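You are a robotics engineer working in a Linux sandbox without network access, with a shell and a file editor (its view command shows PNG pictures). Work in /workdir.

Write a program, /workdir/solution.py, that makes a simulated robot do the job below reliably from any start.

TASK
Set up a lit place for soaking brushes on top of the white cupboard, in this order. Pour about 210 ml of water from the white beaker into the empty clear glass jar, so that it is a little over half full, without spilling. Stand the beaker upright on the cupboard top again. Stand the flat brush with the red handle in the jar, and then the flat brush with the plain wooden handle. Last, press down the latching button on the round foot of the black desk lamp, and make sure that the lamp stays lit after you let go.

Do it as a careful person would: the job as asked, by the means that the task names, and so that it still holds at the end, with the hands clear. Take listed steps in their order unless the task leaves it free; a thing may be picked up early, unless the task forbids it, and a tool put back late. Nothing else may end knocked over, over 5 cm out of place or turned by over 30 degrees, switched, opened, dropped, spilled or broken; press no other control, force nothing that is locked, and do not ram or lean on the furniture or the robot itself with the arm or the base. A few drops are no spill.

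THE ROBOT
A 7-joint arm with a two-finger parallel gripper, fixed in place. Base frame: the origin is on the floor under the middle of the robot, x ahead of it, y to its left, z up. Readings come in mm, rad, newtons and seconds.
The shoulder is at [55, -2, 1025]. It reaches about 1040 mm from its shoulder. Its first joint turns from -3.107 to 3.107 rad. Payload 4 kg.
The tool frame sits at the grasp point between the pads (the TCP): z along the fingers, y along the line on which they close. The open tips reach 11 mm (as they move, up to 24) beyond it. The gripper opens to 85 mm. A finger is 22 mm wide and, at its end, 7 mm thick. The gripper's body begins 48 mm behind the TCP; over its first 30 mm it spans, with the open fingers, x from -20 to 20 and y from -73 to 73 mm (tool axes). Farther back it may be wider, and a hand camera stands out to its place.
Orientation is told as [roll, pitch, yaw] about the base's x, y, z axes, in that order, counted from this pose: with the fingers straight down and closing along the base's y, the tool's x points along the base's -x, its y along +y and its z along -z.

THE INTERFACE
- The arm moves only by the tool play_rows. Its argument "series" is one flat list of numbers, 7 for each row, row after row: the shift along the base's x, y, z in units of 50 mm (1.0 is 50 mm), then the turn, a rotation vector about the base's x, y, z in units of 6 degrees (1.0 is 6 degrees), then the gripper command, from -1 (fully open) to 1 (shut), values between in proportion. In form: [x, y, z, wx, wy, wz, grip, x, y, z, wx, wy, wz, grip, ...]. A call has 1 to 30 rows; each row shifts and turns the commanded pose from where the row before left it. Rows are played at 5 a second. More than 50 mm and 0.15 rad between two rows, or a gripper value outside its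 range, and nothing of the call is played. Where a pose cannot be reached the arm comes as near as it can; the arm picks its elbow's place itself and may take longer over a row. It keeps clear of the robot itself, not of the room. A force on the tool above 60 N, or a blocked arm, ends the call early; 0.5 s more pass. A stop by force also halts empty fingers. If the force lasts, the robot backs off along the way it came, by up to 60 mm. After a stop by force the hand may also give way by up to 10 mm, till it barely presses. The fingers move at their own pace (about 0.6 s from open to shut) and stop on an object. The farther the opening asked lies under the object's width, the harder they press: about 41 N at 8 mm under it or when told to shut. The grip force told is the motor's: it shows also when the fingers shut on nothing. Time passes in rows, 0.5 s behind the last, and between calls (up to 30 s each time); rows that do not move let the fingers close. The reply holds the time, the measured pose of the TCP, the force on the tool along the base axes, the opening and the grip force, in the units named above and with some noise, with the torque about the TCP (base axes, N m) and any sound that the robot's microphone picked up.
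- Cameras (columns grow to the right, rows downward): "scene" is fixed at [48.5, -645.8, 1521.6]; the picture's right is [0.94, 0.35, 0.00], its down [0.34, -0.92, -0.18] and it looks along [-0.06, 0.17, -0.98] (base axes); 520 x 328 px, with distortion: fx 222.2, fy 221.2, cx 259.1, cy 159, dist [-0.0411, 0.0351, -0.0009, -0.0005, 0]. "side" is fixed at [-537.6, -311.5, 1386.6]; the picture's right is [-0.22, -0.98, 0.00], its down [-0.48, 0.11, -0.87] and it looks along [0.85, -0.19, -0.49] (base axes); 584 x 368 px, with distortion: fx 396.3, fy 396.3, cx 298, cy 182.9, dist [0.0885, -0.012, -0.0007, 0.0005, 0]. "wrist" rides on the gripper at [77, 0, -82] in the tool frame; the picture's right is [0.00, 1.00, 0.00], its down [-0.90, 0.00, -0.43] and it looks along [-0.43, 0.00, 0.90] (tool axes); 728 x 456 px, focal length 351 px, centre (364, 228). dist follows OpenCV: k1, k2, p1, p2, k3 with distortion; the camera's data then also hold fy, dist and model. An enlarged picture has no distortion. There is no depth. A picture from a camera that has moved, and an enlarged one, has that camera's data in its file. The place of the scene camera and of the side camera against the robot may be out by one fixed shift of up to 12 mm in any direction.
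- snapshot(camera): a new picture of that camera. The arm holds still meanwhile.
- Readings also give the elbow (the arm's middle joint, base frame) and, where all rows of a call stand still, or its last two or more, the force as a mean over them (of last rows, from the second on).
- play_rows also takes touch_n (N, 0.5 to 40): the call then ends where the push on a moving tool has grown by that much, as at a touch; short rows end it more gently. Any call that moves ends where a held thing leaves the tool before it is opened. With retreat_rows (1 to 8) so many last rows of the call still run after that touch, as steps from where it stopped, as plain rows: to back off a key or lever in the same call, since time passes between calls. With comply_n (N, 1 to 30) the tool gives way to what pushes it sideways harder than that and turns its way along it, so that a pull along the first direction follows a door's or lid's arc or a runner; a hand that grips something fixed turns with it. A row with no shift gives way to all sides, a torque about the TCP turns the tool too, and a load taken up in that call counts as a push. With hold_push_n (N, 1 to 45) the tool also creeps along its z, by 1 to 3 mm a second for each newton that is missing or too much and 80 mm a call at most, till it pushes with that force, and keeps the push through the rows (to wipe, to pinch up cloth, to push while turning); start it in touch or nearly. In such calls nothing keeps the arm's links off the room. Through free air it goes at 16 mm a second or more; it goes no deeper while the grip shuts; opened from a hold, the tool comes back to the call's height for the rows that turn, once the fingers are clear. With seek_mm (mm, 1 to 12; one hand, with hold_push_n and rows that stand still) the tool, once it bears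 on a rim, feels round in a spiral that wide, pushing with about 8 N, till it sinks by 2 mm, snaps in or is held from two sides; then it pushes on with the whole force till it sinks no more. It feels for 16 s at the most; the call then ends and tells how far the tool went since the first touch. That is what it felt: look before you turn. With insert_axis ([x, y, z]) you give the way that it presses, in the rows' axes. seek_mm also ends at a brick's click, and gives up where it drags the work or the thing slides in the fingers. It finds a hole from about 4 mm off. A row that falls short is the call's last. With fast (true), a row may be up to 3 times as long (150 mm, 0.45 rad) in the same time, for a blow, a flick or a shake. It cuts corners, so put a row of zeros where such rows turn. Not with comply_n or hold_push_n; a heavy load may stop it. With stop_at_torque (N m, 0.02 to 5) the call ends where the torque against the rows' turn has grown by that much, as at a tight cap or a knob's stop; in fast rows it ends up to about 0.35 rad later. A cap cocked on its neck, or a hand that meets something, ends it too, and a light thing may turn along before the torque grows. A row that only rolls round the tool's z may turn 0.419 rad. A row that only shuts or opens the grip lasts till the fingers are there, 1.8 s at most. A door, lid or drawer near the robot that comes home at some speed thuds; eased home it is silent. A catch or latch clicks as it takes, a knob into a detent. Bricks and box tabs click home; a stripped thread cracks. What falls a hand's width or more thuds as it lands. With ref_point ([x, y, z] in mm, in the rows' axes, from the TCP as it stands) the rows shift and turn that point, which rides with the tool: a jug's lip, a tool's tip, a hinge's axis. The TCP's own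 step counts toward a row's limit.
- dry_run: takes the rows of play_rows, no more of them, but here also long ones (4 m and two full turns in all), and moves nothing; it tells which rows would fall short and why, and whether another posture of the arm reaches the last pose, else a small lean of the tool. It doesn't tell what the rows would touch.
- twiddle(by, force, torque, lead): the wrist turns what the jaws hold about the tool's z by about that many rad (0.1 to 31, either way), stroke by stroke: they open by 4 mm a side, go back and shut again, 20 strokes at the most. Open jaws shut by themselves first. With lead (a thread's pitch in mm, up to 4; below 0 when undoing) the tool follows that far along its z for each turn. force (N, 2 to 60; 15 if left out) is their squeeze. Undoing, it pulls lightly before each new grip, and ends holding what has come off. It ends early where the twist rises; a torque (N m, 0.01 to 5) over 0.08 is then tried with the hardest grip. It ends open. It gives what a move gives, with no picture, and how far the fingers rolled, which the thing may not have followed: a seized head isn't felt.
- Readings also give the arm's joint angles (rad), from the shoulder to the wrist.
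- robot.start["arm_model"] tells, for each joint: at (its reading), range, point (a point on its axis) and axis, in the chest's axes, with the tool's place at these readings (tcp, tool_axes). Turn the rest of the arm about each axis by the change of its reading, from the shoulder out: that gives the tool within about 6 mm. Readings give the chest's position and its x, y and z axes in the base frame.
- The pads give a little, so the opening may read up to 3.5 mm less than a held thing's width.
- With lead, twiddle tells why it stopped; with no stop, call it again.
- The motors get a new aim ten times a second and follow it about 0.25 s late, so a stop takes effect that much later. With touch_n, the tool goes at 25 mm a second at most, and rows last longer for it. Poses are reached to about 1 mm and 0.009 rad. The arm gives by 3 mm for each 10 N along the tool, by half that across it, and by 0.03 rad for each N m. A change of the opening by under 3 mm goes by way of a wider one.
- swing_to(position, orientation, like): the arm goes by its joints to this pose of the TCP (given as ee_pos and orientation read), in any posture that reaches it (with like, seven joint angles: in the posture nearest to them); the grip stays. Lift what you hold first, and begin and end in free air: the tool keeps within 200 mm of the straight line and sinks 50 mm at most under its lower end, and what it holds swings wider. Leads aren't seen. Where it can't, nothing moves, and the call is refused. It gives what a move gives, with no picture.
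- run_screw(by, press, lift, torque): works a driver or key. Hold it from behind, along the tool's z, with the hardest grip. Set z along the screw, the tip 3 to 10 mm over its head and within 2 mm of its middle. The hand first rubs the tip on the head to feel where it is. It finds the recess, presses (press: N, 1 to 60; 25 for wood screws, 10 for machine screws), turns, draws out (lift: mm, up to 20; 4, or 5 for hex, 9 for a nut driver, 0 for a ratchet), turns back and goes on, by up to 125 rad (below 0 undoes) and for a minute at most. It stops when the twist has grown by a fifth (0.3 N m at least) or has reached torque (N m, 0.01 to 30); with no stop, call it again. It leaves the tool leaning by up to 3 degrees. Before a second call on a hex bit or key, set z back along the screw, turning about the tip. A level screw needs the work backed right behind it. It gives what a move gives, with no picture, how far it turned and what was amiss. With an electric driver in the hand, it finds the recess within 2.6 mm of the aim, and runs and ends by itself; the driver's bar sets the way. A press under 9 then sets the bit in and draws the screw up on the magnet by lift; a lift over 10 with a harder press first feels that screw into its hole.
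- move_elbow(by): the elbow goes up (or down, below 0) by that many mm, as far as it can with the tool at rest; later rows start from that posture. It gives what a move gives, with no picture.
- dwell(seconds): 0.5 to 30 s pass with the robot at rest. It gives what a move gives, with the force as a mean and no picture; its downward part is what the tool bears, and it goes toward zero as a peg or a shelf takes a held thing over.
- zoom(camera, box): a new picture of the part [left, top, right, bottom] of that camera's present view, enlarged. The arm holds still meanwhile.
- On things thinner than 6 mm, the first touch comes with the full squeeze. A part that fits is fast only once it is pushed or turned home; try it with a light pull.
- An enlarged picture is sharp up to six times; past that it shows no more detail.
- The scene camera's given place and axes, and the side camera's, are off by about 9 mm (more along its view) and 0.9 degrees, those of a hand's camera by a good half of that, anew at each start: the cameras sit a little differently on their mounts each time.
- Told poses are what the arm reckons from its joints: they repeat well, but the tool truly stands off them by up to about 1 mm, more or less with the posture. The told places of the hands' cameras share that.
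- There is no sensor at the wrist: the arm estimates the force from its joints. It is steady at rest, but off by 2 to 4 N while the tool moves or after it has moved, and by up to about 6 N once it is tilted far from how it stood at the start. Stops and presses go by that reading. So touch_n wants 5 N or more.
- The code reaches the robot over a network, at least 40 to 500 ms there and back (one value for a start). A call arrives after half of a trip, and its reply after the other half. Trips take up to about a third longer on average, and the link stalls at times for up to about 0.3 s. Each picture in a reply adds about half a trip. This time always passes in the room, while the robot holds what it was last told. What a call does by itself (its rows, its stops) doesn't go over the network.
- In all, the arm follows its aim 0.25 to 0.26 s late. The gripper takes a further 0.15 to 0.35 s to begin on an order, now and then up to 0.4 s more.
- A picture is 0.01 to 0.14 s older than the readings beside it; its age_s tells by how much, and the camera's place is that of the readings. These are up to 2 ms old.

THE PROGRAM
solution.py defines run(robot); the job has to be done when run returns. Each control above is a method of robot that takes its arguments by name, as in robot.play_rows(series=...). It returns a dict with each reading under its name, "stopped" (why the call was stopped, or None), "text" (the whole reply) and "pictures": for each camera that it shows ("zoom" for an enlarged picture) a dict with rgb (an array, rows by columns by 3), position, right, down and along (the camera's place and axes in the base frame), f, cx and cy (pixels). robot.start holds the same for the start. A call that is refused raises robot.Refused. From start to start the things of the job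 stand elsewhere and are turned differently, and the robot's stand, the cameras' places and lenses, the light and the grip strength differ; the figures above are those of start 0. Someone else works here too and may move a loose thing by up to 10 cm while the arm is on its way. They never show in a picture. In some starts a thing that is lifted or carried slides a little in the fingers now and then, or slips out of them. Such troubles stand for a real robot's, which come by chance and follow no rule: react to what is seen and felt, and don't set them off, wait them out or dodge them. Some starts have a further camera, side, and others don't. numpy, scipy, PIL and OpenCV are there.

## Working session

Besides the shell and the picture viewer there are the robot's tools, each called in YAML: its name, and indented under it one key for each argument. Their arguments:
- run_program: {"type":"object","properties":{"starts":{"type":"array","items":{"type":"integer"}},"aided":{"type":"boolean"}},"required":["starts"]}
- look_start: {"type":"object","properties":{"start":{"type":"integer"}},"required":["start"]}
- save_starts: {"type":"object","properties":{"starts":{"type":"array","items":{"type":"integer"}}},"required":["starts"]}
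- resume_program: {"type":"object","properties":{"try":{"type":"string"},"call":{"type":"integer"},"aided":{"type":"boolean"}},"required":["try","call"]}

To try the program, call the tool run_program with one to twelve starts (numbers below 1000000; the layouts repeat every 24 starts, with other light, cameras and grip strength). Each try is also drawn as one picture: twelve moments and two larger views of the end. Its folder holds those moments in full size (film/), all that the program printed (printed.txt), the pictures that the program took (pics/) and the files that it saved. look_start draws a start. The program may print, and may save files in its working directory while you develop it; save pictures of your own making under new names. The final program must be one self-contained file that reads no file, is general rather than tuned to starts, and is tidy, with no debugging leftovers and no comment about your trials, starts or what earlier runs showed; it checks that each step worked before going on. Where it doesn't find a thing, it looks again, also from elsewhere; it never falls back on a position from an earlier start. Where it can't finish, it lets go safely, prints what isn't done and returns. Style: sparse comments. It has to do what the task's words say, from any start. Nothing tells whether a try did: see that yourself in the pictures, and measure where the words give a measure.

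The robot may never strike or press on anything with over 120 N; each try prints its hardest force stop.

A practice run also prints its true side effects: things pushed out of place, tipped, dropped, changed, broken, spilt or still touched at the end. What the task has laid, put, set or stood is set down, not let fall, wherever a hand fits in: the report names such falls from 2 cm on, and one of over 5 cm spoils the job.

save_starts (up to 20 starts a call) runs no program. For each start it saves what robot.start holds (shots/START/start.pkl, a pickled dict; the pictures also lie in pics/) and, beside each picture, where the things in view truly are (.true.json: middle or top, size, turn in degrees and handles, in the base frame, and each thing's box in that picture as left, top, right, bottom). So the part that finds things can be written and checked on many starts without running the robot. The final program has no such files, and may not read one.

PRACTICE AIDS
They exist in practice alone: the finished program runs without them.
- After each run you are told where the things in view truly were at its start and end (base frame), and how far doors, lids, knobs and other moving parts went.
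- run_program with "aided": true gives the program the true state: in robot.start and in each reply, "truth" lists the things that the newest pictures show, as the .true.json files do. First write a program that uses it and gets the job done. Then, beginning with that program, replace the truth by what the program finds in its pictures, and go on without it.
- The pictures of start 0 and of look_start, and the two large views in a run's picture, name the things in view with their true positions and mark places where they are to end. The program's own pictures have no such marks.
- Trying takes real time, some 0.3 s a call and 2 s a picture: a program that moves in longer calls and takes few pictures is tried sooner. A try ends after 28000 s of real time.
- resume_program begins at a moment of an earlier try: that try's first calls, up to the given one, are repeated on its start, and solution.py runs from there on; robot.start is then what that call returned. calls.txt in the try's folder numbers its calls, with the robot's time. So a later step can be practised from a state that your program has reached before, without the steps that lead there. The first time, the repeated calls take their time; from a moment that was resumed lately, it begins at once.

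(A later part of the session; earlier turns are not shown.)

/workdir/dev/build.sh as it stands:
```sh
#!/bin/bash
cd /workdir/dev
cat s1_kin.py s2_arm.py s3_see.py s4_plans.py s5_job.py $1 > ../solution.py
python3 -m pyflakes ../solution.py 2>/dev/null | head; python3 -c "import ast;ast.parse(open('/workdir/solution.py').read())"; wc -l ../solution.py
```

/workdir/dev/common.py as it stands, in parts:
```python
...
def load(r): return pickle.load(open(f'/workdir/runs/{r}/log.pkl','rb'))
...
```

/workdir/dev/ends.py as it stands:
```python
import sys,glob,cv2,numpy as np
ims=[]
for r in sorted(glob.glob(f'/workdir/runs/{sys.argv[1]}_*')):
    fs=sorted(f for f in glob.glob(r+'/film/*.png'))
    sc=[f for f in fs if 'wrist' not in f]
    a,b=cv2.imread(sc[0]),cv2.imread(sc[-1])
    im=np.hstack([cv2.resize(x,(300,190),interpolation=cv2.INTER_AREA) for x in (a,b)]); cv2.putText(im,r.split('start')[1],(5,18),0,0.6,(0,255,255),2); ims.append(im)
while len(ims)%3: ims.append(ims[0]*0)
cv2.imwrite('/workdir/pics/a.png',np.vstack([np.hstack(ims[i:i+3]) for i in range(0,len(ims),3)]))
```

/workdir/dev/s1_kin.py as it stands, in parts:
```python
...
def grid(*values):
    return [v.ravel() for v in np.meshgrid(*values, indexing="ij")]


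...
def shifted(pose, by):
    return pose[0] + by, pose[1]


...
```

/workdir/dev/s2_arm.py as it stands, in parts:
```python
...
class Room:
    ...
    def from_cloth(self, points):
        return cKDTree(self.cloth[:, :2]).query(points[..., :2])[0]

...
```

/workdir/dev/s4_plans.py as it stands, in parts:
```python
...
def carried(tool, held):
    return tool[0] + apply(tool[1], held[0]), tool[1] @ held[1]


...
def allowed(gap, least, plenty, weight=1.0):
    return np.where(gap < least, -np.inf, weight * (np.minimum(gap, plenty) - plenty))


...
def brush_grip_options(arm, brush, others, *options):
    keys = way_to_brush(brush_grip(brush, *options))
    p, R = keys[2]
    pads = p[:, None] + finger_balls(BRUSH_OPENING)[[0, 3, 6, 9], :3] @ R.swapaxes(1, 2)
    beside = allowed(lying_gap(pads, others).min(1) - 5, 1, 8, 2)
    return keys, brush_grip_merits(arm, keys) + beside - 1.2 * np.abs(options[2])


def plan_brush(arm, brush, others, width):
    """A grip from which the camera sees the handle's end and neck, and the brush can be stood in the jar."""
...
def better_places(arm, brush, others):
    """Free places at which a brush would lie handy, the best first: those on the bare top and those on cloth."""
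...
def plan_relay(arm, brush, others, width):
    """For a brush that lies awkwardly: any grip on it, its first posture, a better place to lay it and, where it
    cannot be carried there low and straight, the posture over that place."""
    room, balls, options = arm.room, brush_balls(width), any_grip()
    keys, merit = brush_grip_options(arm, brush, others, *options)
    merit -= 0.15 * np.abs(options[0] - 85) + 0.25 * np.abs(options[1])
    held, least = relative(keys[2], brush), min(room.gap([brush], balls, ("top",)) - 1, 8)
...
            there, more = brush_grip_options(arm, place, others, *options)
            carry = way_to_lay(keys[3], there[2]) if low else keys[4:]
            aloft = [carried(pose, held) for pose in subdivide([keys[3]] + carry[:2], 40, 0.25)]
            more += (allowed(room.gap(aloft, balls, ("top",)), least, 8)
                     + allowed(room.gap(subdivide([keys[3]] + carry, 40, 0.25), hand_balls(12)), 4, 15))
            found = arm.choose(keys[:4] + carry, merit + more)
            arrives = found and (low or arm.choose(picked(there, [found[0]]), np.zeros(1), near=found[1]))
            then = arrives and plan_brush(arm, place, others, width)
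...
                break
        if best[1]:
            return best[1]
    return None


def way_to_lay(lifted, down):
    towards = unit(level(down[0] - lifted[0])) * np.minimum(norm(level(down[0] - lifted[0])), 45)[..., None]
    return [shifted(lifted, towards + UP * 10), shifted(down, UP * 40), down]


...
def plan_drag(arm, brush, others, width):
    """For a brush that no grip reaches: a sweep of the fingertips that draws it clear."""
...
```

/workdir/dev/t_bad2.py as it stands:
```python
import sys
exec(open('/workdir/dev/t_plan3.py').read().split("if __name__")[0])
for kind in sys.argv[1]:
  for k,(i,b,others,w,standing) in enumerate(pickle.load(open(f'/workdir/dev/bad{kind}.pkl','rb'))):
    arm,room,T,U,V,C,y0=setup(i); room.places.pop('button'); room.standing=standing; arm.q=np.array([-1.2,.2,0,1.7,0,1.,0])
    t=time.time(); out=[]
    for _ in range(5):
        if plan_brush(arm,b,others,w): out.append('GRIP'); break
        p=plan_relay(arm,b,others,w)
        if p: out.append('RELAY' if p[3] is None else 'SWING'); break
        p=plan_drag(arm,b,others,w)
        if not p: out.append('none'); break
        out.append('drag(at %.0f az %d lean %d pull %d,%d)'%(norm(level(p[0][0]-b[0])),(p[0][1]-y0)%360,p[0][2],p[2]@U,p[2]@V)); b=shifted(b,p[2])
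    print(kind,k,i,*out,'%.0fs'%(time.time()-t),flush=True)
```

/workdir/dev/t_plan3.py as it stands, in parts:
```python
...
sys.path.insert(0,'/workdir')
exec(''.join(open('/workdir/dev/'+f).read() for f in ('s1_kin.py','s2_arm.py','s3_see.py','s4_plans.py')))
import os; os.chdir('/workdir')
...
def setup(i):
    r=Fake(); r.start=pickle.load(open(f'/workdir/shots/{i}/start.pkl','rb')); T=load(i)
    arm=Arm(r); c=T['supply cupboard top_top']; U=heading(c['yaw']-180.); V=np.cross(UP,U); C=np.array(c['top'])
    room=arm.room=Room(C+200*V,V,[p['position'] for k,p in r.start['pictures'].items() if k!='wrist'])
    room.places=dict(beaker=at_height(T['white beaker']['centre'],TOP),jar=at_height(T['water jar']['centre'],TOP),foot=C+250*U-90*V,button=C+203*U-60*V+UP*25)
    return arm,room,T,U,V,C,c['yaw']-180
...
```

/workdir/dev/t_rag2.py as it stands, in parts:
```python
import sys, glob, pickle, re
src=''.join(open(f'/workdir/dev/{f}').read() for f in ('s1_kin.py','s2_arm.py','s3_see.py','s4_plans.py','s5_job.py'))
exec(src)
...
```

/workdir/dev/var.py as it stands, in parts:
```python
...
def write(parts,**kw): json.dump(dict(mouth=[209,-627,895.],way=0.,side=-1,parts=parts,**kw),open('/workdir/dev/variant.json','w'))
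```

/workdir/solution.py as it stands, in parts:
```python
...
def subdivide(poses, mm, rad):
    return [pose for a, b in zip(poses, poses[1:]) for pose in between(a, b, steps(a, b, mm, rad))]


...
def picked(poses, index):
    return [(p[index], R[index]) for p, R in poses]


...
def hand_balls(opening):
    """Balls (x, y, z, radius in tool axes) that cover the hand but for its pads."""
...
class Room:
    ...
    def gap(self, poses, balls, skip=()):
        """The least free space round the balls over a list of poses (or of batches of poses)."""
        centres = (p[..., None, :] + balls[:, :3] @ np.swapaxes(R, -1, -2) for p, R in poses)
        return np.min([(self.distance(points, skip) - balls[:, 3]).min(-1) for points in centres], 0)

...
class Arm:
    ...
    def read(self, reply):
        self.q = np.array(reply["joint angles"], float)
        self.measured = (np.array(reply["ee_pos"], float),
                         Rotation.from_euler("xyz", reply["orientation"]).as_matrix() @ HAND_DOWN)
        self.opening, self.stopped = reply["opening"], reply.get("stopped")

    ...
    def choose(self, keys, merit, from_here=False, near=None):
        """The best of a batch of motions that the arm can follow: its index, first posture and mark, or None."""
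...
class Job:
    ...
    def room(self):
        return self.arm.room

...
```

```bash
cd /workdir/dev; cmp ../solution.py final_bak5.py && echo "solution.py is the tested final build"; python3 - <<'EOF'
s=open('s4_plans.py').read()
a=s.index("    bare, on_cloth = better_places(arm, brush, others)\n"); b=s.index("def way_to_lay(")
print(s[a:b])
new='''    for low, places in product((True, False), better_places(arm, brush, others)):
        best = -38, None
        for place in places:
            there, more = brush_grip_options(arm, place, others, *options)
            carry = way_to_lay(keys[3], there[2]) if low else keys[4:]
            aloft = [carried(pose, held) for pose in subdivide([keys[3]] + carry[:2], 40, 0.25)]
            more += (allowed(room.gap(aloft, balls, ("top",)), least, 8)
                     + allowed(room.gap(subdivide([keys[3]] + carry, 40, 0.25), hand_balls(12)), 4, 15))
            found = arm.choose(keys[:4] + carry, merit + more)
            arrives = found and (low or arm.choose(picked(there, [found[0]]), np.zeros(1), near=found[1]))
            then = arrives and plan_brush(arm, place, others, width)
            if then and then[2] > best[0]:
                best = then[2], ([v[found[0]] for v in options], found[1], place, None if low else arrives[1])
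            if best[0] > -28:
                break
        if best[1]:
            return best[1]
    return None


'''
open('s4_plans.py','w').write(s[:a]+new+s[b:])
EOF
export OMP_NUM_THREADS=1; (python3 t_rag3.py 0 > /tmp/r0.txt 2>&1 &  python3 t_rag3.py 1 > /tmp/r1.txt 2>&1; wait); sort -n /tmp/r0.txt /tmp/r1.txt
```

```text
solution.py is the tested final build
    bare, on_cloth = better_places(arm, brush, others)
    for low, place in [*product((True,), bare + on_cloth), *product((False,), bare + on_cloth)]:
        there, more = brush_grip_options(arm, place, others, *options)
        carry = way_to_lay(keys[3], there[2]) if low else keys[4:]
        aloft = [carried(pose, held) for pose in subdivide([keys[3]] + carry[:2], 40, 0.25)]
        more += (allowed(room.gap(aloft, balls, ("top",)), least, 8)
                 + allowed(room.gap(subdivide([keys[3]] + carry, 40, 0.25), hand_balls(12)), 4, 15))
        found = arm.choose(keys[:4] + carry, merit + more)
        arrives = found and (low or arm.choose(picked(there, [found[0]]), np.zeros(1), near=found[1]))
        then = arrives and plan_brush(arm, place, others, width)
        if then and then[2] > -38:
            return [v[found[0]] for v in options], found[1], place, None if low else arrives[1]
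    return None



0 24 low  gap   4 moved  58 turn 109 then -12 1s | low  gap  38 moved  24 turn 149 then -22 1s
2 30 low  gap  36 moved   9 turn 105 then -16 1s | low  gap  36 moved   9 turn 105 then -16 1s
3 30 low  gap   2 moved  25 turn  87 then -14 1s | low  gap  28 moved  65 turn 107 then -15 1s
4 24 low  gap  26 moved  38 turn  49 then -26 0s | low  gap  26 moved  38 turn  49 then -26 1s
4 30 low  gap  36 moved  57 turn  30 then -14 1s | low  gap  36 moved  57 turn  30 then -14 1s
5 24 low  gap  69 moved  18 turn  57 then -12 1s | low  gap  69 moved  18 turn  57 then -12 0s
7 24 low  gap  17 moved  89 turn  49 then -7 0s | low  gap  55 moved  97 turn  49 then -8 0s
7 30 low  gap  21 moved  13 turn  85 then -14 1s | low  gap  28 moved  27 turn 105 then -14 1s
9 30 low  gap   1 moved 118 turn   1 then -27 1s | low  gap  53 moved 111 turn 121 then -19 1s
10 24 low  gap   9 moved  95 turn  73 then -25 1s | low  gap  29 moved  67 turn  53 then -25 2s
10 30 low  gap  21 moved  12 turn  67 then -22 1s | low  gap  61 moved  45 turn  67 then -26 2s
12 24 low  gap 108 moved  10 turn  40 then -14 1s | low  gap 108 moved  10 turn  40 then -14 1s
12 30 low  gap   2 moved  13 turn  87 then -19 1s | low  gap  50 moved 109 turn  47 then -24 1s
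15 30 low  gap  28 moved  44 turn  44 then -17 1s | low  gap  28 moved  44 turn  44 then -17 1s
16 30 low  gap  44 moved  48 turn  48 then -23 1s | low  gap  44 moved  48 turn  48 then -23 1s
17 30 low  gap   3 moved  27 turn  81 then -17 1s | low  gap  28 moved  59 turn 121 then -17 1s
19 24 low  gap  88 moved 102 turn  38 then -21 1s | low  gap  88 moved 102 turn  38 then -21 1s
20 30 low  gap   8 moved 188 turn  12 then -29 18s | low  gap  48 moved 189 turn  12 then -29 10s
```

```bash
cd /workdir/dev; sed -i 's/if best\[0\] > -28:/if best[0] > -31:/' s4_plans.py; cat > t_bad3.py <<'EOF'
import sys
exec(open('/workdir/dev/t_plan3.py').read().split("if __name__")[0])
from collections import Counter
res=Counter(); worst=0
for kind in sys.argv[1]:
  for k,(i,b,others,w,standing) in enumerate(pickle.load(open(f'/workdir/dev/bad{kind}.pkl','rb'))):
    arm,room,T,U,V,C,y0=setup(i); room.places.pop('button'); room.standing=standing; arm.q=np.array([-1.2,.2,0,1.7,0,1.,0])
    a_,b_=grid(np.arange(-229,-24,8.),np.arange(-30,170,8.)); room.cloth=C+a_[:,None]*U+b_[:,None]*V
    t=time.time(); out=[]
    for _ in range(5):
        if plan_brush(arm,b,others,w): out.append('GRIP'); break
        p=plan_relay(arm,b,others,w)
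        if p: out.append(('RELAY' if p[3] is None else 'SWING')+('' if room.from_cloth(p[2][0]+p[2][1][:,2]*np.linspace(0,200,9)[:,None]).min()>20 else '-cloth')); break
        p=plan_drag(arm,b,others,w)
        if not p: out.append('none'); break
        out.append('drag'); b=shifted(b,p[2])
    print(kind,k,i,*out,'%.0fs'%(time.time()-t),flush=True)
EOF
export OMP_NUM_THREADS=1; (timeout 520 python3 t_bad3.py AC > /tmp/r0.txt 2>&1 & timeout 520 python3 t_bad3.py B > /tmp/r1.txt 2>&1; wait); cat /tmp/r0.txt /tmp/r1.txt | tr '\n' ';'
```

```text
A 0 0 drag RELAY 7s;A 1 0 drag RELAY 7s;A 2 1 RELAY-cloth 3s;A 3 4 drag RELAY 6s;A 4 4 drag GRIP 6s;A 5 5 drag RELAY 6s;A 6 11 drag GRIP 6s;A 7 14 drag GRIP 5s;A 8 15 none 5s;C 0 0 drag RELAY 6s;C 1 0 drag RELAY 6s;C 2 8 none 7s;C 3 10 drag GRIP 6s;C 4 10 drag RELAY 8s;C 5 12 none 5s;C 6 18 drag RELAY 6s;C 7 22 none 6s;B 0 2 SWING 5s;B 1 4 none 7s;B 2 4 none 5s;B 3 4 none 6s;B 4 4 SWING 4s;B 5 5 none 5s;B 6 5 drag drag drag drag drag 32s;B 7 5 none 6s;B 8 7 SWING 5s;B 9 8 SWING 4s;B 10 8 none 7s;B 11 10 SWING 5s;B 12 11 none 6s;B 13 12 drag RELAY 7s;B 14 13 SWING 4s;B 15 13 none 6s;B 16 13 none 6s;B 17 13 none 6s;B 18 14 drag GRIP 6s;B 19 14 drag GRIP 6s;B 20 16 SWING 4s;B 21 17 none 6s;B 22 19 SWING 4s;B 23 21 none 7s;B 24 21 none 5s;B 25 21 SWING 4s;B 26 23 none 6s;
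```

```bash
cd /workdir/dev; sed "s#'/workdir/dev/'+f#'/workdir/dev/bak5/'+f#" t_plan3.py > /tmp/t_plan3_old.py; sed "s#/workdir/dev/t_plan3.py#/tmp/t_plan3_old.py#; s#out.append('drag(at.*p\[2\]@V));#out.append('drag');#" t_bad2.py > /tmp/t_bad2_old.py; export OMP_NUM_THREADS=1; (timeout 520 python3 /tmp/t_bad2_old.py AC > /tmp/o0.txt 2>&1 & timeout 520 python3 /tmp/t_bad2_old.py B > /tmp/o1.txt 2>&1; wait); diff <(cat /tmp/o0.txt /tmp/o1.txt | sed 's/ [0-9]*s$//') <(cat /tmp/r0.txt /tmp/r1.txt | sed 's/ [0-9]*s$//'); echo done; ./build.sh trace.py; awk 'length>120' s?_*.py
```

```text
3c3
< A 2 1 drag GRIP
---
> A 2 1 RELAY-cloth
done
1976 ../solution.py
```

run_program:
  starts: [332,333,334,335,336,338,339,343,345,346,348,353]

```text
start 332: the program ran to its end; ended at 333 s after 154 calls; force stops 0; side effects: none; picture: runs/057_start332/film.png
truly, at the start (base frame, mm): white beaker middle [171.0, -317.0, 860.0], turned 155.0 degrees; water jar middle [439.0, -396.0, 847.0], turned -65.0 degrees; supply cupboard top top [458.0, -175.0, 800.0], turned -135.0 degrees; red flat brush middle [460.0, -83.0, 805.0], turned -61.0 degrees; water jar top [439.0, -396.0, 805.0], turned -65.0 degrees; wooden paste brush middle [583.0, -230.0, 805.0], turned 88.0 degrees; desk lamp switch middle [644.0, -74.0, 822.0], slid to -0.0 (shut 0.0, open 2.0); desk lamp middle [626.0, 10.0, 1028.0], turned -135.0 degrees; paint rag middle [325.0, -218.0, 801.0], its own corners [[179.0, -220.0, 801.0], [316.0, -358.0, 801.0], [457.0, -221.0, 802.0], [321.0, -83.0, 802.0]], 100% lying open
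truly, at the end (base frame, mm): white beaker middle [172.0, -320.0, 860.0], turned 153.0 degrees; water jar middle [439.0, -396.0, 847.0], turned -65.0 degrees; supply cupboard top top [458.0, -175.0, 800.0], turned -135.0 degrees; red flat brush middle [456.0, -380.0, 886.0], turned -140.0 degrees; water jar top [439.0, -396.0, 805.0], turned -65.0 degrees; wooden paste brush middle [470.0, -402.0, 904.0], turned 173.0 degrees; desk lamp switch middle [644.0, -74.0, 822.0], slid to -0.0 (shut 0.0, open 2.0); paint rag middle [325.0, -218.0, 801.0], its own corners [[179.0, -220.0, 801.0], [316.0, -358.0, 801.0], [457.0, -221.0, 802.0], [321.0, -83.0, 802.0]], 100% lying open
truly, parts that move: desk lamp switch slides from 0 (shut) to 2 (open) mm: -0 at the start, -0 to 1.7 on the way, -0 at the end; right supply cupboard door turns from 0 (shut) to 108 (open) degrees: 0 at the start, 0 to 0 on the way, 0 at the end; left supply cupboard door turns from 0 (shut) to 108 (open) degrees: 0 at the start, 0 to 0 on the way, 0 at the end
The jar holds about 208 ml.
Both brushes stand in the water and the lamp is lit.

start 333: the program ran to its end; ended at 293 s after 134 calls; force stops 0; side effects: none; picture: runs/057_start333/film.png
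truly, at the start (base frame, mm): white beaker middle [173.0, -249.0, 860.0], turned 119.0 degrees; water jar middle [402.0, -370.0, 847.0], turned -37.0 degrees; supply cupboard top top [529.0, -104.0, 800.0], turned -135.0 degrees; red flat brush middle [578.0, -16.0, 805.0], turned -31.0 degrees; water jar top [402.0, -370.0, 805.0], turned -37.0 degrees; wooden paste brush middle [515.0, -260.0, 805.0], turned -6.0 degrees; desk lamp switch middle [715.0, -3.0, 822.0], slid to -0.0 (shut 0.0, open 2.0); paint rag middle [396.0, -148.0, 801.0], its own corners [[250.0, -149.0, 801.0], [387.0, -287.0, 801.0], [528.0, -150.0, 802.0], [391.0, -12.0, 802.0]], 100% lying open
truly, at the end (base frame, mm): white beaker middle [173.0, -251.0, 860.0], turned 114.0 degrees; water jar middle [402.0, -370.0, 847.0], turned -37.0 degrees; supply cupboard top top [529.0, -104.0, 800.0], turned -135.0 degrees; red flat brush middle [425.0, -363.0, 886.0], turned -165.0 degrees; water jar top [402.0, -370.0, 805.0], turned -37.0 degrees; wooden paste brush middle [402.0, -402.0, 904.0], turned 94.0 degrees; desk lamp switch middle [715.0, -3.0, 822.0], slid to -0.0 (shut 0.0, open 2.0); paint rag middle [396.0, -148.0, 801.0], its own corners [[250.0, -150.0, 801.0], [387.0, -288.0, 801.0], [528.0, -150.0, 802.0], [391.0, -12.0, 802.0]], 100% lying open
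truly, parts that move: desk lamp switch slides from 0 (shut) to 2 (open) mm: -0 at the start, -0 to 1.7 on the way, -0 at the end; right supply cupboard door turns from 0 (shut) to 108 (open) degrees: 0 at the start, 0 to 0 on the way, 0 at the end; left supply cupboard door turns from 0 (shut) to 108 (open) degrees: 0 at the start, 0 to 0 on the way, 0 at the end
The jar holds about 212 ml.
Both brushes stand in the water and the lamp is lit.

start 334: the program ran to its end; ended at 262 s after 132 calls; force stops 0; side effects: none; picture: runs/057_start334/film.png
truly, at the start (base frame, mm): white beaker middle [227.0, -370.0, 860.0], turned 140.0 degrees; water jar middle [410.0, -378.0, 847.0], turned 64.0 degrees; supply cupboard top top [494.0, -140.0, 800.0], turned -135.0 degrees; red flat brush middle [473.0, -31.0, 805.0], turned 177.0 degrees; water jar top [410.0, -378.0, 805.0], turned 64.0 degrees; wooden paste brush middle [576.0, -223.0, 805.0], turned -115.0 degrees; desk lamp switch middle [680.0, -38.0, 822.0], slid to -0.0 (shut 0.0, open 2.0); paint rag middle [360.0, -183.0, 801.0], its own corners [[214.0, -184.0, 801.0], [351.0, -323.0, 801.0], [492.0, -186.0, 802.0], [356.0, -47.0, 802.0]], 100% lying open
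truly, at the end (base frame, mm): white beaker middle [228.0, -373.0, 860.0], turned 138.0 degrees; water jar middle [410.0, -378.0, 847.0], turned 64.0 degrees; supply cupboard top top [494.0, -140.0, 800.0], turned -135.0 degrees; red flat brush middle [410.0, -402.0, 886.0], turned 92.0 degrees; water jar top [410.0, -378.0, 805.0], turned 64.0 degrees; wooden paste brush middle [382.0, -394.0, 905.0], turned 35.0 degrees; desk lamp switch middle [680.0, -38.0, 822.0], slid to -0.0 (shut 0.0, open 2.0); paint rag middle [360.0, -183.0, 801.0], its own corners [[214.0, -184.0, 801.0], [351.0, -323.0, 801.0], [492.0, -186.0, 802.0], [356.0, -47.0, 802.0]], 100% lying open
truly, parts that move: desk lamp switch slides from 0 (shut) to 2 (open) mm: -0 at the start, -0 to 1.7 on the way, -0 at the end; left supply cupboard door turns from 0 (shut) to 108 (open) degrees: 0 at the start, 0 to 0 on the way, 0 at the end; right supply cupboard door turns from 0 (shut) to 108 (open) degrees: 0 at the start, 0 to 0 on the way, 0 at the end
The jar holds about 210 ml.
Both brushes stand in the water and the lamp is lit.

start 335: the program ran to its end; ended at 286 s after 127 calls; force stops 0; side effects: none; picture: runs/057_start335/film.png
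truly, at the start (base frame, mm): white beaker middle [274.0, -483.0, 860.0], turned 172.0 degrees; water jar middle [435.0, -549.0, 847.0], turned 38.0 degrees; supply cupboard top top [529.0, -246.0, 800.0], turned -135.0 degrees; red flat brush middle [545.0, -129.0, 805.0], turned 149.0 degrees; water jar top [435.0, -549.0, 805.0], turned 38.0 degrees; wooden paste brush middle [542.0, -301.0, 806.0], turned -33.0 degrees; desk lamp switch middle [715.0, -144.0, 822.0], slid to -0.0 (shut 0.0, open 2.0)
truly, at the end (base frame, mm): white beaker middle [276.0, -483.0, 860.0], turned 176.0 degrees; water jar middle [435.0, -549.0, 847.0], turned 38.0 degrees; supply cupboard top top [529.0, -246.0, 800.0], turned -135.0 degrees; red flat brush middle [417.0, -565.0, 887.0], turned 35.0 degrees; water jar top [435.0, -549.0, 805.0], turned 38.0 degrees; wooden paste brush middle [408.0, -532.0, 899.0], turned -34.0 degrees; desk lamp switch middle [715.0, -144.0, 822.0], slid to -0.0 (shut 0.0, open 2.0); paint rag middle [397.0, -288.0, 801.0], its own corners [[251.0, -291.0, 801.0], [390.0, -428.0, 801.0], [529.0, -289.0, 802.0], [391.0, -152.0, 802.0]], 100% lying open
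truly, parts that move: desk lamp switch slides from 0 (shut) to 2 (open) mm: -0 at the start, -0 to 1.6 on the way, -0 at the end; right supply cupboard door turns from 0 (shut) to 108 (open) degrees: 0 at the start, 0 to 0 on the way, 0 at the end; left supply cupboard door turns from 0 (shut) to 108 (open) degrees: 0 at the start, 0 to 0 on the way, 0 at the end
The jar holds about 207 ml.
Both brushes stand in the water and the lamp is lit.

start 336: the program ran to its end; ended at 339 s after 159 calls; force stops 0; side effects: none; picture: runs/057_start336/film.png
truly, at the start (base frame, mm): white beaker middle [29.0, -477.0, 860.0], turned -25.0 degrees; water jar middle [243.0, -741.0, 847.0], turned -20.0 degrees; supply cupboard top top [350.0, -598.0, 800.0], turned 180.0 degrees; red flat brush middle [429.0, -552.0, 805.0], turned 89.0 degrees; water jar top [243.0, -741.0, 805.0], turned -20.0 degrees; wooden paste brush middle [341.0, -625.0, 805.0], turned -81.0 degrees; desk lamp switch middle [553.0, -658.0, 822.0], slid to -0.0 (shut 0.0, open 2.0); paint rag middle [225.0, -534.0, 801.0], its own corners [[121.0, -432.0, 801.0], [120.0, -627.0, 801.0], [316.0, -630.0, 802.0], [318.0, -435.0, 802.0]], 100% lying open
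truly, at the end (base frame, mm): white beaker middle [30.0, -477.0, 860.0], turned -26.0 degrees; water jar middle [243.0, -741.0, 847.0], turned -20.0 degrees; supply cupboard top top [350.0, -598.0, 800.0], turned 180.0 degrees; red flat brush middle [247.0, -718.0, 886.0], turned -104.0 degrees; water jar top [243.0, -741.0, 805.0], turned -20.0 degrees; wooden paste brush middle [215.0, -727.0, 905.0], turned -33.0 degrees; desk lamp switch middle [553.0, -658.0, 822.0], slid to -0.0 (shut 0.0, open 2.0); paint rag middle [225.0, -535.0, 801.0], its own corners [[121.0, -432.0, 801.0], [120.0, -627.0, 801.0], [316.0, -630.0, 802.0], [319.0, -436.0, 802.0]], 100% lying open
truly, parts that move: desk lamp switch slides from 0 (shut) to 2 (open) mm: -0 at the start, -0 to 1.7 on the way, -0 at the end; right supply cupboard door turns from 0 (shut) to 108 (open) degrees: 0 at the start, 0 to 0 on the way, 0 at the end; left supply cupboard door turns from 0 (shut) to 108 (open) degrees: 0 at the start, 0 to 0 on the way, 0 at the end
The jar holds about 209 ml.
Both brushes stand in the water and the lamp is lit.

start 338: the program ran to its end; ended at 332 s after 149 calls; force stops 0; side effects: none; picture: runs/057_start338/film.png
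truly, at the start (base frame, mm): white beaker middle [56.0, -640.0, 860.0], turned 12.0 degrees; water jar middle [95.0, -426.0, 847.0], turned 135.0 degrees; supply cupboard top top [400.0, -498.0, 800.0], turned -180.0 degrees; red flat brush middle [504.0, -543.0, 805.0], turned -98.0 degrees; water jar top [95.0, -426.0, 805.0], turned 135.0 degrees; wooden paste brush middle [273.0, -590.0, 805.0], turned 85.0 degrees; desk lamp switch middle [603.0, -558.0, 822.0], slid to -0.0 (shut 0.0, open 2.0)
truly, at the end (base frame, mm): white beaker middle [53.0, -639.0, 860.0], turned 11.0 degrees; water jar middle [95.0, -426.0, 847.0], turned 135.0 degrees; supply cupboard top top [400.0, -498.0, 800.0], turned -180.0 degrees; red flat brush middle [117.0, -433.0, 886.0], turned 164.0 degrees; water jar top [95.0, -426.0, 805.0], turned 135.0 degrees; wooden paste brush middle [117.0, -404.0, 905.0], turned -141.0 degrees; desk lamp switch middle [603.0, -558.0, 822.0], slid to -0.0 (shut 0.0, open 2.0); paint rag middle [275.0, -434.0, 801.0], its own corners [[171.0, -332.0, 801.0], [170.0, -527.0, 801.0], [367.0, -529.0, 802.0], [368.0, -335.0, 802.0]], 100% lying open
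truly, parts that move: desk lamp switch slides from 0 (shut) to 2 (open) mm: -0 at the start, -0 to 1.4 on the way, -0 at the end; left supply cupboard door turns from 0 (shut) to 108 (open) degrees: 0 at the start, 0 to 0 on the way, 0 at the end; right supply cupboard door turns from 0 (shut) to 108 (open) degrees: 0 at the start, 0 to 0 on the way, 0 at the end
The jar holds about 206 ml.
Both brushes stand in the water and the lamp is lit.

start 339: the program ran to its end; ended at 323 s after 149 calls; force stops 0; side effects: none; picture: runs/057_start339/film.png
truly, at the start (base frame, mm): white beaker middle [383.0, -505.0, 860.0], turned 106.0 degrees; water jar middle [578.0, -457.0, 847.0], turned 2.0 degrees; supply cupboard top top [600.0, -246.0, 800.0], turned -135.0 degrees; red flat brush middle [573.0, -120.0, 805.0], turned -45.0 degrees; water jar top [578.0, -457.0, 805.0], turned 2.0 degrees; wooden paste brush middle [613.0, -290.0, 805.0], turned 127.0 degrees; desk lamp switch middle [786.0, -144.0, 822.0], slid to -0.0 (shut 0.0, open 2.0)
truly, at the end (base frame, mm): white beaker middle [381.0, -504.0, 860.0], turned 103.0 degrees; water jar middle [578.0, -457.0, 847.0], turned 2.0 degrees; supply cupboard top top [600.0, -246.0, 800.0], turned -135.0 degrees; red flat brush middle [572.0, -434.0, 886.0], turned -75.0 degrees; water jar top [578.0, -457.0, 805.0], turned 2.0 degrees; wooden paste brush middle [608.0, -449.0, 904.0], turned -168.0 degrees; desk lamp switch middle [786.0, -144.0, 822.0], slid to -0.0 (shut 0.0, open 2.0); paint rag middle [466.0, -289.0, 801.0], its own corners [[320.0, -290.0, 801.0], [457.0, -429.0, 801.0], [598.0, -292.0, 802.0], [462.0, -153.0, 802.0]], 100% lying open
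truly, parts that move: desk lamp switch slides from 0 (shut) to 2 (open) mm: -0 at the start, -0 to 1.5 on the way, -0 at the end; left supply cupboard door turns from 0 (shut) to 108 (open) degrees: 0 at the start, 0 to 0 on the way, 0 at the end; right supply cupboard door turns from 0 (shut) to 108 (open) degrees: 0 at the start, 0 to 0 on the way, 0 at the end
The jar holds about 207 ml.
Both brushes stand in the water and the lamp is lit.

start 343: the program ran to its end; ended at 344 s after 167 calls; force stops 0; side effects: none; picture: runs/057_start343/film.png
truly, at the start (base frame, mm): white beaker middle [228.0, -372.0, 860.0], turned -3.0 degrees; water jar middle [335.0, -453.0, 847.0], turned 13.0 degrees; supply cupboard top top [494.0, -140.0, 800.0], turned -135.0 degrees; red flat brush middle [590.0, -141.0, 805.0], turned 129.0 degrees; water jar top [335.0, -453.0, 805.0], turned 13.0 degrees; wooden paste brush middle [482.0, -255.0, 806.0], turned 125.0 degrees; desk lamp switch middle [680.0, -38.0, 822.0], slid to -0.0 (shut 0.0, open 2.0); paint rag middle [360.0, -183.0, 801.0], its own corners [[214.0, -184.0, 801.0], [351.0, -323.0, 801.0], [492.0, -186.0, 802.0], [356.0, -47.0, 802.0]], 100% lying open; desk lamp middle [662.0, 46.0, 1028.0], turned -135.0 degrees
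truly, at the end (base frame, mm): white beaker middle [226.0, -372.0, 860.0], turned -6.0 degrees; water jar middle [335.0, -453.0, 847.0], turned 13.0 degrees; supply cupboard top top [494.0, -140.0, 800.0], turned -135.0 degrees; red flat brush middle [324.0, -474.0, 886.0], turned 60.0 degrees; water jar top [335.0, -453.0, 805.0], turned 13.0 degrees; wooden paste brush middle [303.0, -453.0, 905.0], turned 2.0 degrees; desk lamp switch middle [680.0, -38.0, 822.0], slid to -0.0 (shut 0.0, open 2.0); paint rag middle [360.0, -183.0, 801.0], its own corners [[214.0, -184.0, 801.0], [351.0, -323.0, 801.0], [492.0, -186.0, 802.0], [356.0, -47.0, 802.0]], 100% lying open
truly, parts that move: desk lamp switch slides from 0 (shut) to 2 (open) mm: -0 at the start, -0 to 1.6 on the way, -0 at the end; left supply cupboard door turns from 0 (shut) to 108 (open) degrees: 0 at the start, 0 to 0 on the way, 0 at the end; right supply cupboard door turns from 0 (shut) to 108 (open) degrees: 0 at the start, 0 to 0 on the way, 0 at the end
The jar holds about 212 ml.
Both brushes stand in the water and the lamp is lit.

start 345: the program ran to its end; ended at 321 s after 153 calls; force stops 0; side effects: none; picture: runs/057_start345/film.png
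truly, at the start (base frame, mm): white beaker middle [290.0, -427.0, 860.0], turned 91.0 degrees; water jar middle [492.0, -370.0, 847.0], turned -137.0 degrees; supply cupboard top top [529.0, -175.0, 800.0], turned -135.0 degrees; red flat brush middle [545.0, -60.0, 805.0], turned -35.0 degrees; water jar top [492.0, -370.0, 805.0], turned -137.0 degrees; wooden paste brush middle [621.0, -262.0, 805.0], turned -161.0 degrees; desk lamp switch middle [715.0, -74.0, 822.0], slid to -0.0 (shut 0.0, open 2.0); paint rag middle [396.0, -218.0, 801.0], its own corners [[250.0, -220.0, 801.0], [387.0, -358.0, 801.0], [528.0, -221.0, 802.0], [392.0, -83.0, 802.0]], 100% lying open
truly, at the end (base frame, mm): white beaker middle [293.0, -426.0, 860.0], turned 95.0 degrees; water jar middle [492.0, -370.0, 847.0], turned -137.0 degrees; supply cupboard top top [529.0, -175.0, 800.0], turned -135.0 degrees; red flat brush middle [515.0, -363.0, 886.0], turned -165.0 degrees; water jar top [492.0, -370.0, 805.0], turned -137.0 degrees; wooden paste brush middle [500.0, -401.0, 904.0], turned 106.0 degrees; desk lamp switch middle [715.0, -74.0, 822.0], slid to -0.0 (shut 0.0, open 2.0); paint rag middle [396.0, -218.0, 801.0], its own corners [[250.0, -220.0, 801.0], [387.0, -358.0, 801.0], [528.0, -221.0, 802.0], [392.0, -83.0, 802.0]], 100% lying open
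truly, parts that move: desk lamp switch slides from 0 (shut) to 2 (open) mm: -0 at the start, -0 to 2 on the way, -0 at the end; right supply cupboard door turns from 0 (shut) to 108 (open) degrees: 0 at the start, 0 to 0 on the way, 0 at the end; left supply cupboard door turns from 0 (shut) to 108 (open) degrees: 0 at the start, 0 to 0 on the way, 0 at the end
The jar holds about 208 ml.
Both brushes stand in the water and the lamp is lit.

start 346: the program ran to its end; ended at 340 s after 173 calls; force stops 0; side effects: none; picture: runs/057_start346/film.png
truly, at the start (base frame, mm): white beaker middle [200.0, -355.0, 860.0], turned 154.0 degrees; water jar middle [386.0, -509.0, 847.0], turned -103.0 degrees; supply cupboard top top [494.0, -211.0, 800.0], turned -135.0 degrees; red flat brush middle [567.0, -106.0, 805.0], turned -53.0 degrees; water jar top [386.0, -509.0, 805.0], turned -103.0 degrees; wooden paste brush middle [519.0, -265.0, 805.0], turned 107.0 degrees; desk lamp switch middle [680.0, -109.0, 822.0], slid to -0.0 (shut 0.0, open 2.0); paint rag middle [360.0, -254.0, 801.0], its own corners [[214.0, -255.0, 801.0], [351.0, -394.0, 801.0], [492.0, -256.0, 802.0], [356.0, -118.0, 802.0]], 100% lying open; desk lamp middle [662.0, -25.0, 1028.0], turned -135.0 degrees
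truly, at the end (base frame, mm): white beaker middle [199.0, -351.0, 860.0], turned 154.0 degrees; water jar middle [386.0, -509.0, 847.0], turned -103.0 degrees; supply cupboard top top [494.0, -211.0, 800.0], turned -135.0 degrees; red flat brush middle [366.0, -521.0, 886.0], turned 33.0 degrees; water jar top [386.0, -509.0, 805.0], turned -103.0 degrees; wooden paste brush middle [386.0, -540.0, 904.0], turned 86.0 degrees; desk lamp switch middle [680.0, -109.0, 822.0], slid to -0.0 (shut 0.0, open 2.0); paint rag middle [360.0, -254.0, 801.0], its own corners [[214.0, -255.0, 801.0], [351.0, -394.0, 801.0], [492.0, -256.0, 802.0], [356.0, -118.0, 802.0]], 100% lying open
truly, parts that move: desk lamp switch slides from 0 (shut) to 2 (open) mm: -0 at the start, -0 to 1.6 on the way, -0 at the end; right supply cupboard door turns from 0 (shut) to 108 (open) degrees: 0 at the start, 0 to 0 on the way, 0 at the end; left supply cupboard door turns from 0 (shut) to 108 (open) degrees: 0 at the start, 0 to 0 on the way, 0 at the end
The jar holds about 208 ml.
Both brushes stand in the water and the lamp is lit.

start 348: the program ran to its end; ended at 387 s after 193 calls; force stops 0; side effects: none; picture: runs/057_start348/film.png
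truly, at the start (base frame, mm): white beaker middle [76.0, -599.0, 860.0], turned 152.0 degrees; water jar middle [225.0, -647.0, 847.0], turned -18.0 degrees; supply cupboard top top [400.0, -498.0, 800.0], turned 180.0 degrees; red flat brush middle [488.0, -472.0, 805.0], turned -120.0 degrees; water jar top [225.0, -647.0, 805.0], turned -18.0 degrees; wooden paste brush middle [387.0, -485.0, 805.0], turned 87.0 degrees; paint rag middle [275.0, -434.0, 801.0], its own corners [[171.0, -332.0, 801.0], [170.0, -527.0, 801.0], [366.0, -530.0, 802.0], [368.0, -335.0, 802.0]], 100% lying open
truly, at the end (base frame, mm): white beaker middle [73.0, -598.0, 860.0], turned 151.0 degrees; water jar middle [225.0, -647.0, 847.0], turned -18.0 degrees; supply cupboard top top [400.0, -498.0, 800.0], turned 180.0 degrees; red flat brush middle [240.0, -629.0, 887.0], turned -128.0 degrees; wooden paste brush middle [201.0, -625.0, 904.0], turned -40.0 degrees; paint rag middle [275.0, -434.0, 801.0], its own corners [[171.0, -332.0, 801.0], [170.0, -527.0, 801.0], [366.0, -530.0, 802.0], [368.0, -335.0, 802.0]], 100% lying open; desk lamp middle [650.0, -486.0, 1028.0], turned 180.0 degrees
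truly, parts that move: desk lamp switch slides from 0 (shut) to 2 (open) mm: -0 at the start, -0 to 2 on the way, -0 at the end; right supply cupboard door turns from 0 (shut) to 108 (open) degrees: 0 at the start, 0 to 0 on the way, 0 at the end; left supply cupboard door turns from 0 (shut) to 108 (open) degrees: 0 at the start, 0 to 0 on the way, 0 at the end
The jar holds about 207 ml.
Both brushes stand in the water and the lamp is lit.

start 353: the program ran to its end; ended at 452 s after 231 calls; force stops 0; side effects: none; picture: runs/057_start353/film.png
truly, at the start (base frame, mm): white beaker middle [407.0, -493.0, 860.0], turned 171.0 degrees; water jar middle [594.0, -476.0, 847.0], turned 11.0 degrees; supply cupboard top top [600.0, -246.0, 800.0], turned -135.0 degrees; red flat brush middle [682.0, -211.0, 805.0], turned -28.0 degrees; water jar top [594.0, -476.0, 805.0], turned 11.0 degrees; wooden paste brush middle [612.0, -294.0, 805.0], turned 141.0 degrees
truly, at the end (base frame, mm): white beaker middle [410.0, -490.0, 860.0], turned 179.0 degrees; water jar middle [594.0, -476.0, 847.0], turned 11.0 degrees; supply cupboard top top [600.0, -246.0, 800.0], turned -135.0 degrees; red flat brush middle [587.0, -454.0, 886.0], turned -75.0 degrees; water jar top [594.0, -476.0, 805.0], turned 11.0 degrees; wooden paste brush middle [563.0, -476.0, 905.0], turned -4.0 degrees; desk lamp switch middle [786.0, -144.0, 822.0], slid to -0.0 (shut 0.0, open 2.0); paint rag middle [468.0, -289.0, 801.0], its own corners [[321.0, -289.0, 801.0], [457.0, -429.0, 801.0], [599.0, -293.0, 802.0], [465.0, -154.0, 802.0]], 100% lying open
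truly, parts that move: desk lamp switch slides from 0 (shut) to 2 (open) mm: -0 at the start, -0 to 1.5 on the way, -0 at the end; right supply cupboard door turns from 0 (shut) to 108 (open) degrees: 0 at the start, 0 to 0 on the way, 0 at the end; left supply cupboard door turns from 0 (shut) to 108 (open) degrees: 0 at the start, 0 to 0 on the way, 0 at the end
Pouring was interrupted: the beaker has slid in the fingers.
Pouring was interrupted: the beaker cannot be tipped over the jar.
Pouring was interrupted: the beaker cannot be tipped over the jar.
The jar holds about 209 ml.
Trying again: the red brush has been moved.
Both brushes stand in the water and the lamp is lit.
```

```bash
cd /workdir; python3 dev/ends.py 057; grep -v -E "search_ring|= find |> find |pic |water_level|spot beaker" runs/057_start353/out.txt | sed -n '24,125p' | cut -c1-150
```

```text
   34 > fill_jar 
   34  > water_in beaker
   42  = water_in  -> 365.70 
   42  > take_beaker 
   42   = plan_beaker  -> ((440,1,35),[-1.23  0.38  0.    1.68 -0.7   0.88  1.46],-57.85) 
   44   play_rows call 21 at [ 327.5 -439.7 1030.9] F [-1.0, 0.2, -2.0] op 42.4 
   52   play_rows call 25 at [ 413.3 -446.   908. ] F [-0.9, 1.2, -1.4] op 42.4 
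   54   play_rows call 26 at [ 413.7 -446.3  908.3] F [-0.9, 0.5, -1.1] op 8.4 
   56   = beaker_in_hand V10 ([ 413.4 -447.4  9 -> None 
   58   play_rows call 29 at [ 411.5 -446.4  946. ] F [-0.7, -0.4, -5.1] op 4.8 
   60   play_rows call 30 at [ 411.  -447.5  935.5] F [-1.1, 0.7, -5.2] op 4.3 stopped in row 9: the force on the tool changed by as much as was asked
   61   play_rows call 31 at [ 411.4 -446.9  935.8] F [-0.7, 0.8, -2.5] op 42.0 
   64   ! take_beaker Failed('the beaker has slid in the fingers')
   64  > recover 
   66   play_rows call 34 at [ 379.8 -439.6 1039.9] F [-0.3, -0.1, -2.6] op 42.0 
   70   spot jar True [ 593.04 -474.49  895.  ] 
   70  > water_in beaker
   77  = water_in  -> 365.18 
   77  > take_beaker 
   77   = plan_beaker  -> ((440,1,35),[-1.22  0.39  0.    1.67 -0.7   0.88  1.45],-56.98) 
   78   play_rows call 42 at [ 379.  -440.9 1052.9] F [-0.4, -1.1, -1.9] op 42.0 
   86   play_rows call 46 at [ 416.5 -446.8  908.3] F [-0.6, -0.8, -1.4] op 42.0 
   87   play_rows call 47 at [ 416.9 -446.9  908.8] F [0.4, -0.6, -0.5] op 8.8 
   89   = beaker_in_hand V15 ([ 416.  -446.5  9 -> ([ 4.93 43.47 -6.41],R) 
   91  = take_beaker  -> 1 
   91  > pour 1 365.18 210.00
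   91   = plan_pour ([ 4.93 43.47 -6.41],R -> None 
   91   ! pour Failed('the beaker cannot be tipped over the jar')
   91  > recover 
   92   > set_beaker_down 
   93    play_rows call 52 at [ 415.6 -449.  1035.6] F [-1.3, 0.7, -6.1] op 8.0 
   93    = beaker_in_hand V16 ([ 415.6 -449.  10 -> ([ 4.49 43.29 -6.3 ],R) 
   99    play_rows call 54 at [ 415.1 -449.3  922.4] F [-0.8, -0.4, -5.3] op 8.0 
  102    play_rows call 55 at [ 415.3 -449.   908.8] F [-0.5, 1.3, -3.7] op 8.0 stopped in row 12: the force on the tool changed by as much as was ask
  104    play_rows call 56 at [ 415.4 -449.   909. ] F [-0.4, 1.0, -1.3] op 42.0 
  110   spot jar True [ 593.06 -474.77  895.  ] 
  110  > water_in beaker
  116  = water_in  -> 365.44 
  116  > take_beaker 
  116   = plan_beaker  -> ((440,1,35),[-1.22  0.39  0.    1.68 -0.7   0.88  1.45],-57.97) 
  118   play_rows call 65 at [ 379.1 -438.6 1052.9] F [-1.4, -1.3, -1.6] op 41.6 
  126   play_rows call 69 at [ 416.5 -445.2  907.7] F [-0.9, 0.1, -1.2] op 41.6 
  127   play_rows call 70 at [ 416.4 -445.8  908.5] F [-0.3, -1.2, -0.1] op 8.8 
  128   = beaker_in_hand V21 ([ 416.1 -445.7  9 -> ([ 4.25 43.76 -5.9 ],R) 
  130  = take_beaker  -> 1 1.0s
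  130  > pour 1 365.44 210.00
  130   = plan_pour ([ 4.25 43.76 -5.9 ],R -> None 
  130   ! pour Failed('the beaker cannot be tipped over the jar')
  130  > recover 
  132   > set_beaker_down 
  133    play_rows call 75 at [ 415.6 -447.6 1035.9] F [-0.9, -0.2, -5.2] op 8.4 
  133    = beaker_in_hand V22 ([ 415.6 -447.6 10 -> ([ 5.34 43.37 -7.02],R) 
  139    play_rows call 77 at [ 414.9 -447.7  922.1] F [-0.3, 0.2, -5.2] op 8.0 
  142    play_rows call 78 at [ 415.  -448.7  908.7] F [-0.9, -0.4, -3.7] op 8.0 stopped in row 11: the force on the tool changed by as much as was as
  143    play_rows call 79 at [ 415.3 -447.7  908.7] F [-1.4, 0.8, -1.8] op 42.0 
  149   spot jar True [ 593.21 -474.9   895.  ] 
  149  > water_in beaker
  156  = water_in  -> 365.11 
  156  > take_beaker 
  156   = plan_beaker  -> ((440,1,35),[-1.22  0.38  0.    1.68 -0.7   0.88  1.45],-58.86) 
  157   play_rows call 88 at [ 379.3 -437.7 1052.6] F [-0.4, -1.2, -2.4] op 42.0 
  165   play_rows call 92 at [ 416.5 -444.2  908.8] F [-1.4, 0.3, -1.5] op 42.0 
  166   play_rows call 93 at [ 416.2 -444.5  908.8] F [-0.8, 0.3, -0.6] op 8.8 
  168   = beaker_in_hand V27 ([ 416.2 -444.2  9 -> ([ 4.41 44.11 -6.37],R) 
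  170  = take_beaker  -> 1 
  170  > pour 1 365.11 210.00
  170   = plan_pour ([ 4.41 44.11 -6.37],R -> ([-8.51  8.46 95.  ],[-0.64 -0.77  0.  ]) 
  172   = beaker_in_hand V28 ([ 521.1 -355.6 10 -> ([ 4.32 44.16 -4.97],R) 
  172   spot jar True [ 593.46 -473.84  895.  ] 
  179   = beaker_in_hand V29 ([ 627.9 -412.5 10 -> ([ 5.4  44.98 -5.21],R) 
  185   = beaker_in_hand V30 ([ 624.7 -413.7 10 -> ([ 5.5  44.22 -4.57],R) 
  185   = ring_shows V30 band37 [ 593.46 -4 -> True 
  199  > set_beaker_down 
  202   = beaker_in_hand V31 ([ 413.8 -445.7 10 -> ([ 4.98 44.45 -5.06],R) 
  208   play_rows call 111 at [ 414.  -445.6  923.2] F [-1.1, 0.4, -4.4] op 7.1 
  210   play_rows call 112 at [ 414.7 -445.6  910.3] F [-0.9, 0.1, -1.8] op 7.1 stopped in row 12: the force on the tool changed by as much as was ask
  212   play_rows call 113 at [ 414.8 -445.5  910.2] F [-0.6, -0.2, -1.8] op 42.0 
  214  > water_in beaker
  220  = water_in  -> 155.50 
  220  > water_in jar
  224    spot jar True [ 593.11 -475.07  895.  ] 
  227    spot jar True [ 593.49 -474.58  895.  ] 
  227  = water_in  -> 208.97 
  227 > stand_brush red
  227  > fetch red
  230    = search_brush V36 red [ 646.81 -174. -> (([ 768.93 -256.9   805.  ],R),0.86,True) 
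  230    spot red True [ 680.94 -209.37  805.  ] 
  230   = search_brush V36 wood [ 570.14 -251 -> (([ 533.44 -228.64  805.  ],R),0.82,True) 
  230   spot wood True [ 611.03 -291.72  805.  ] 
  230   = plan_brush ([ 768.93 -256.9   805 -> ((150,20,0,1),[-0.58  0.54 -0.5   1.58  0.5   0.8   2.53],-17.29) 
  230   > pick red (150,20,0,1) [-0.58  0.54 -0.5   1.58  0.5   0.8   2.53]
  232    play_rows call 125 at [ 610.4 -233.2 1002.2] F [-0.8, 0.1, 0.4] op 29.5 
  240    ! pick Failed('the red brush has been moved')
  240   ! fetch Failed('the red brush has been moved')
  240  > recover 
  243   play_rows call 130 at [ 616.2 -174.   870.1] F [-0.7, -0.8, -0.4] op 30.0 
  245  > fetch red
  251    = search_brush V38 red [ 646.11 -174. -> (([ 692.41 -204.62  805.  ],R),0.62,True) 
  251    spot red True [ 603.67 -158.53  805.  ] 
  252    = search_brush V39 red [ 633.11 -187. -> (([ 692.26 -204.77  805.  ],R),0.86,True) 
  252    spot red True [ 603.6  -158.53  805.  ] 
  252   = search_brush V39 wood [ 570.18 -251 -> (([ 532.23 -229.3   805.  ],R),0.91,True) 
```

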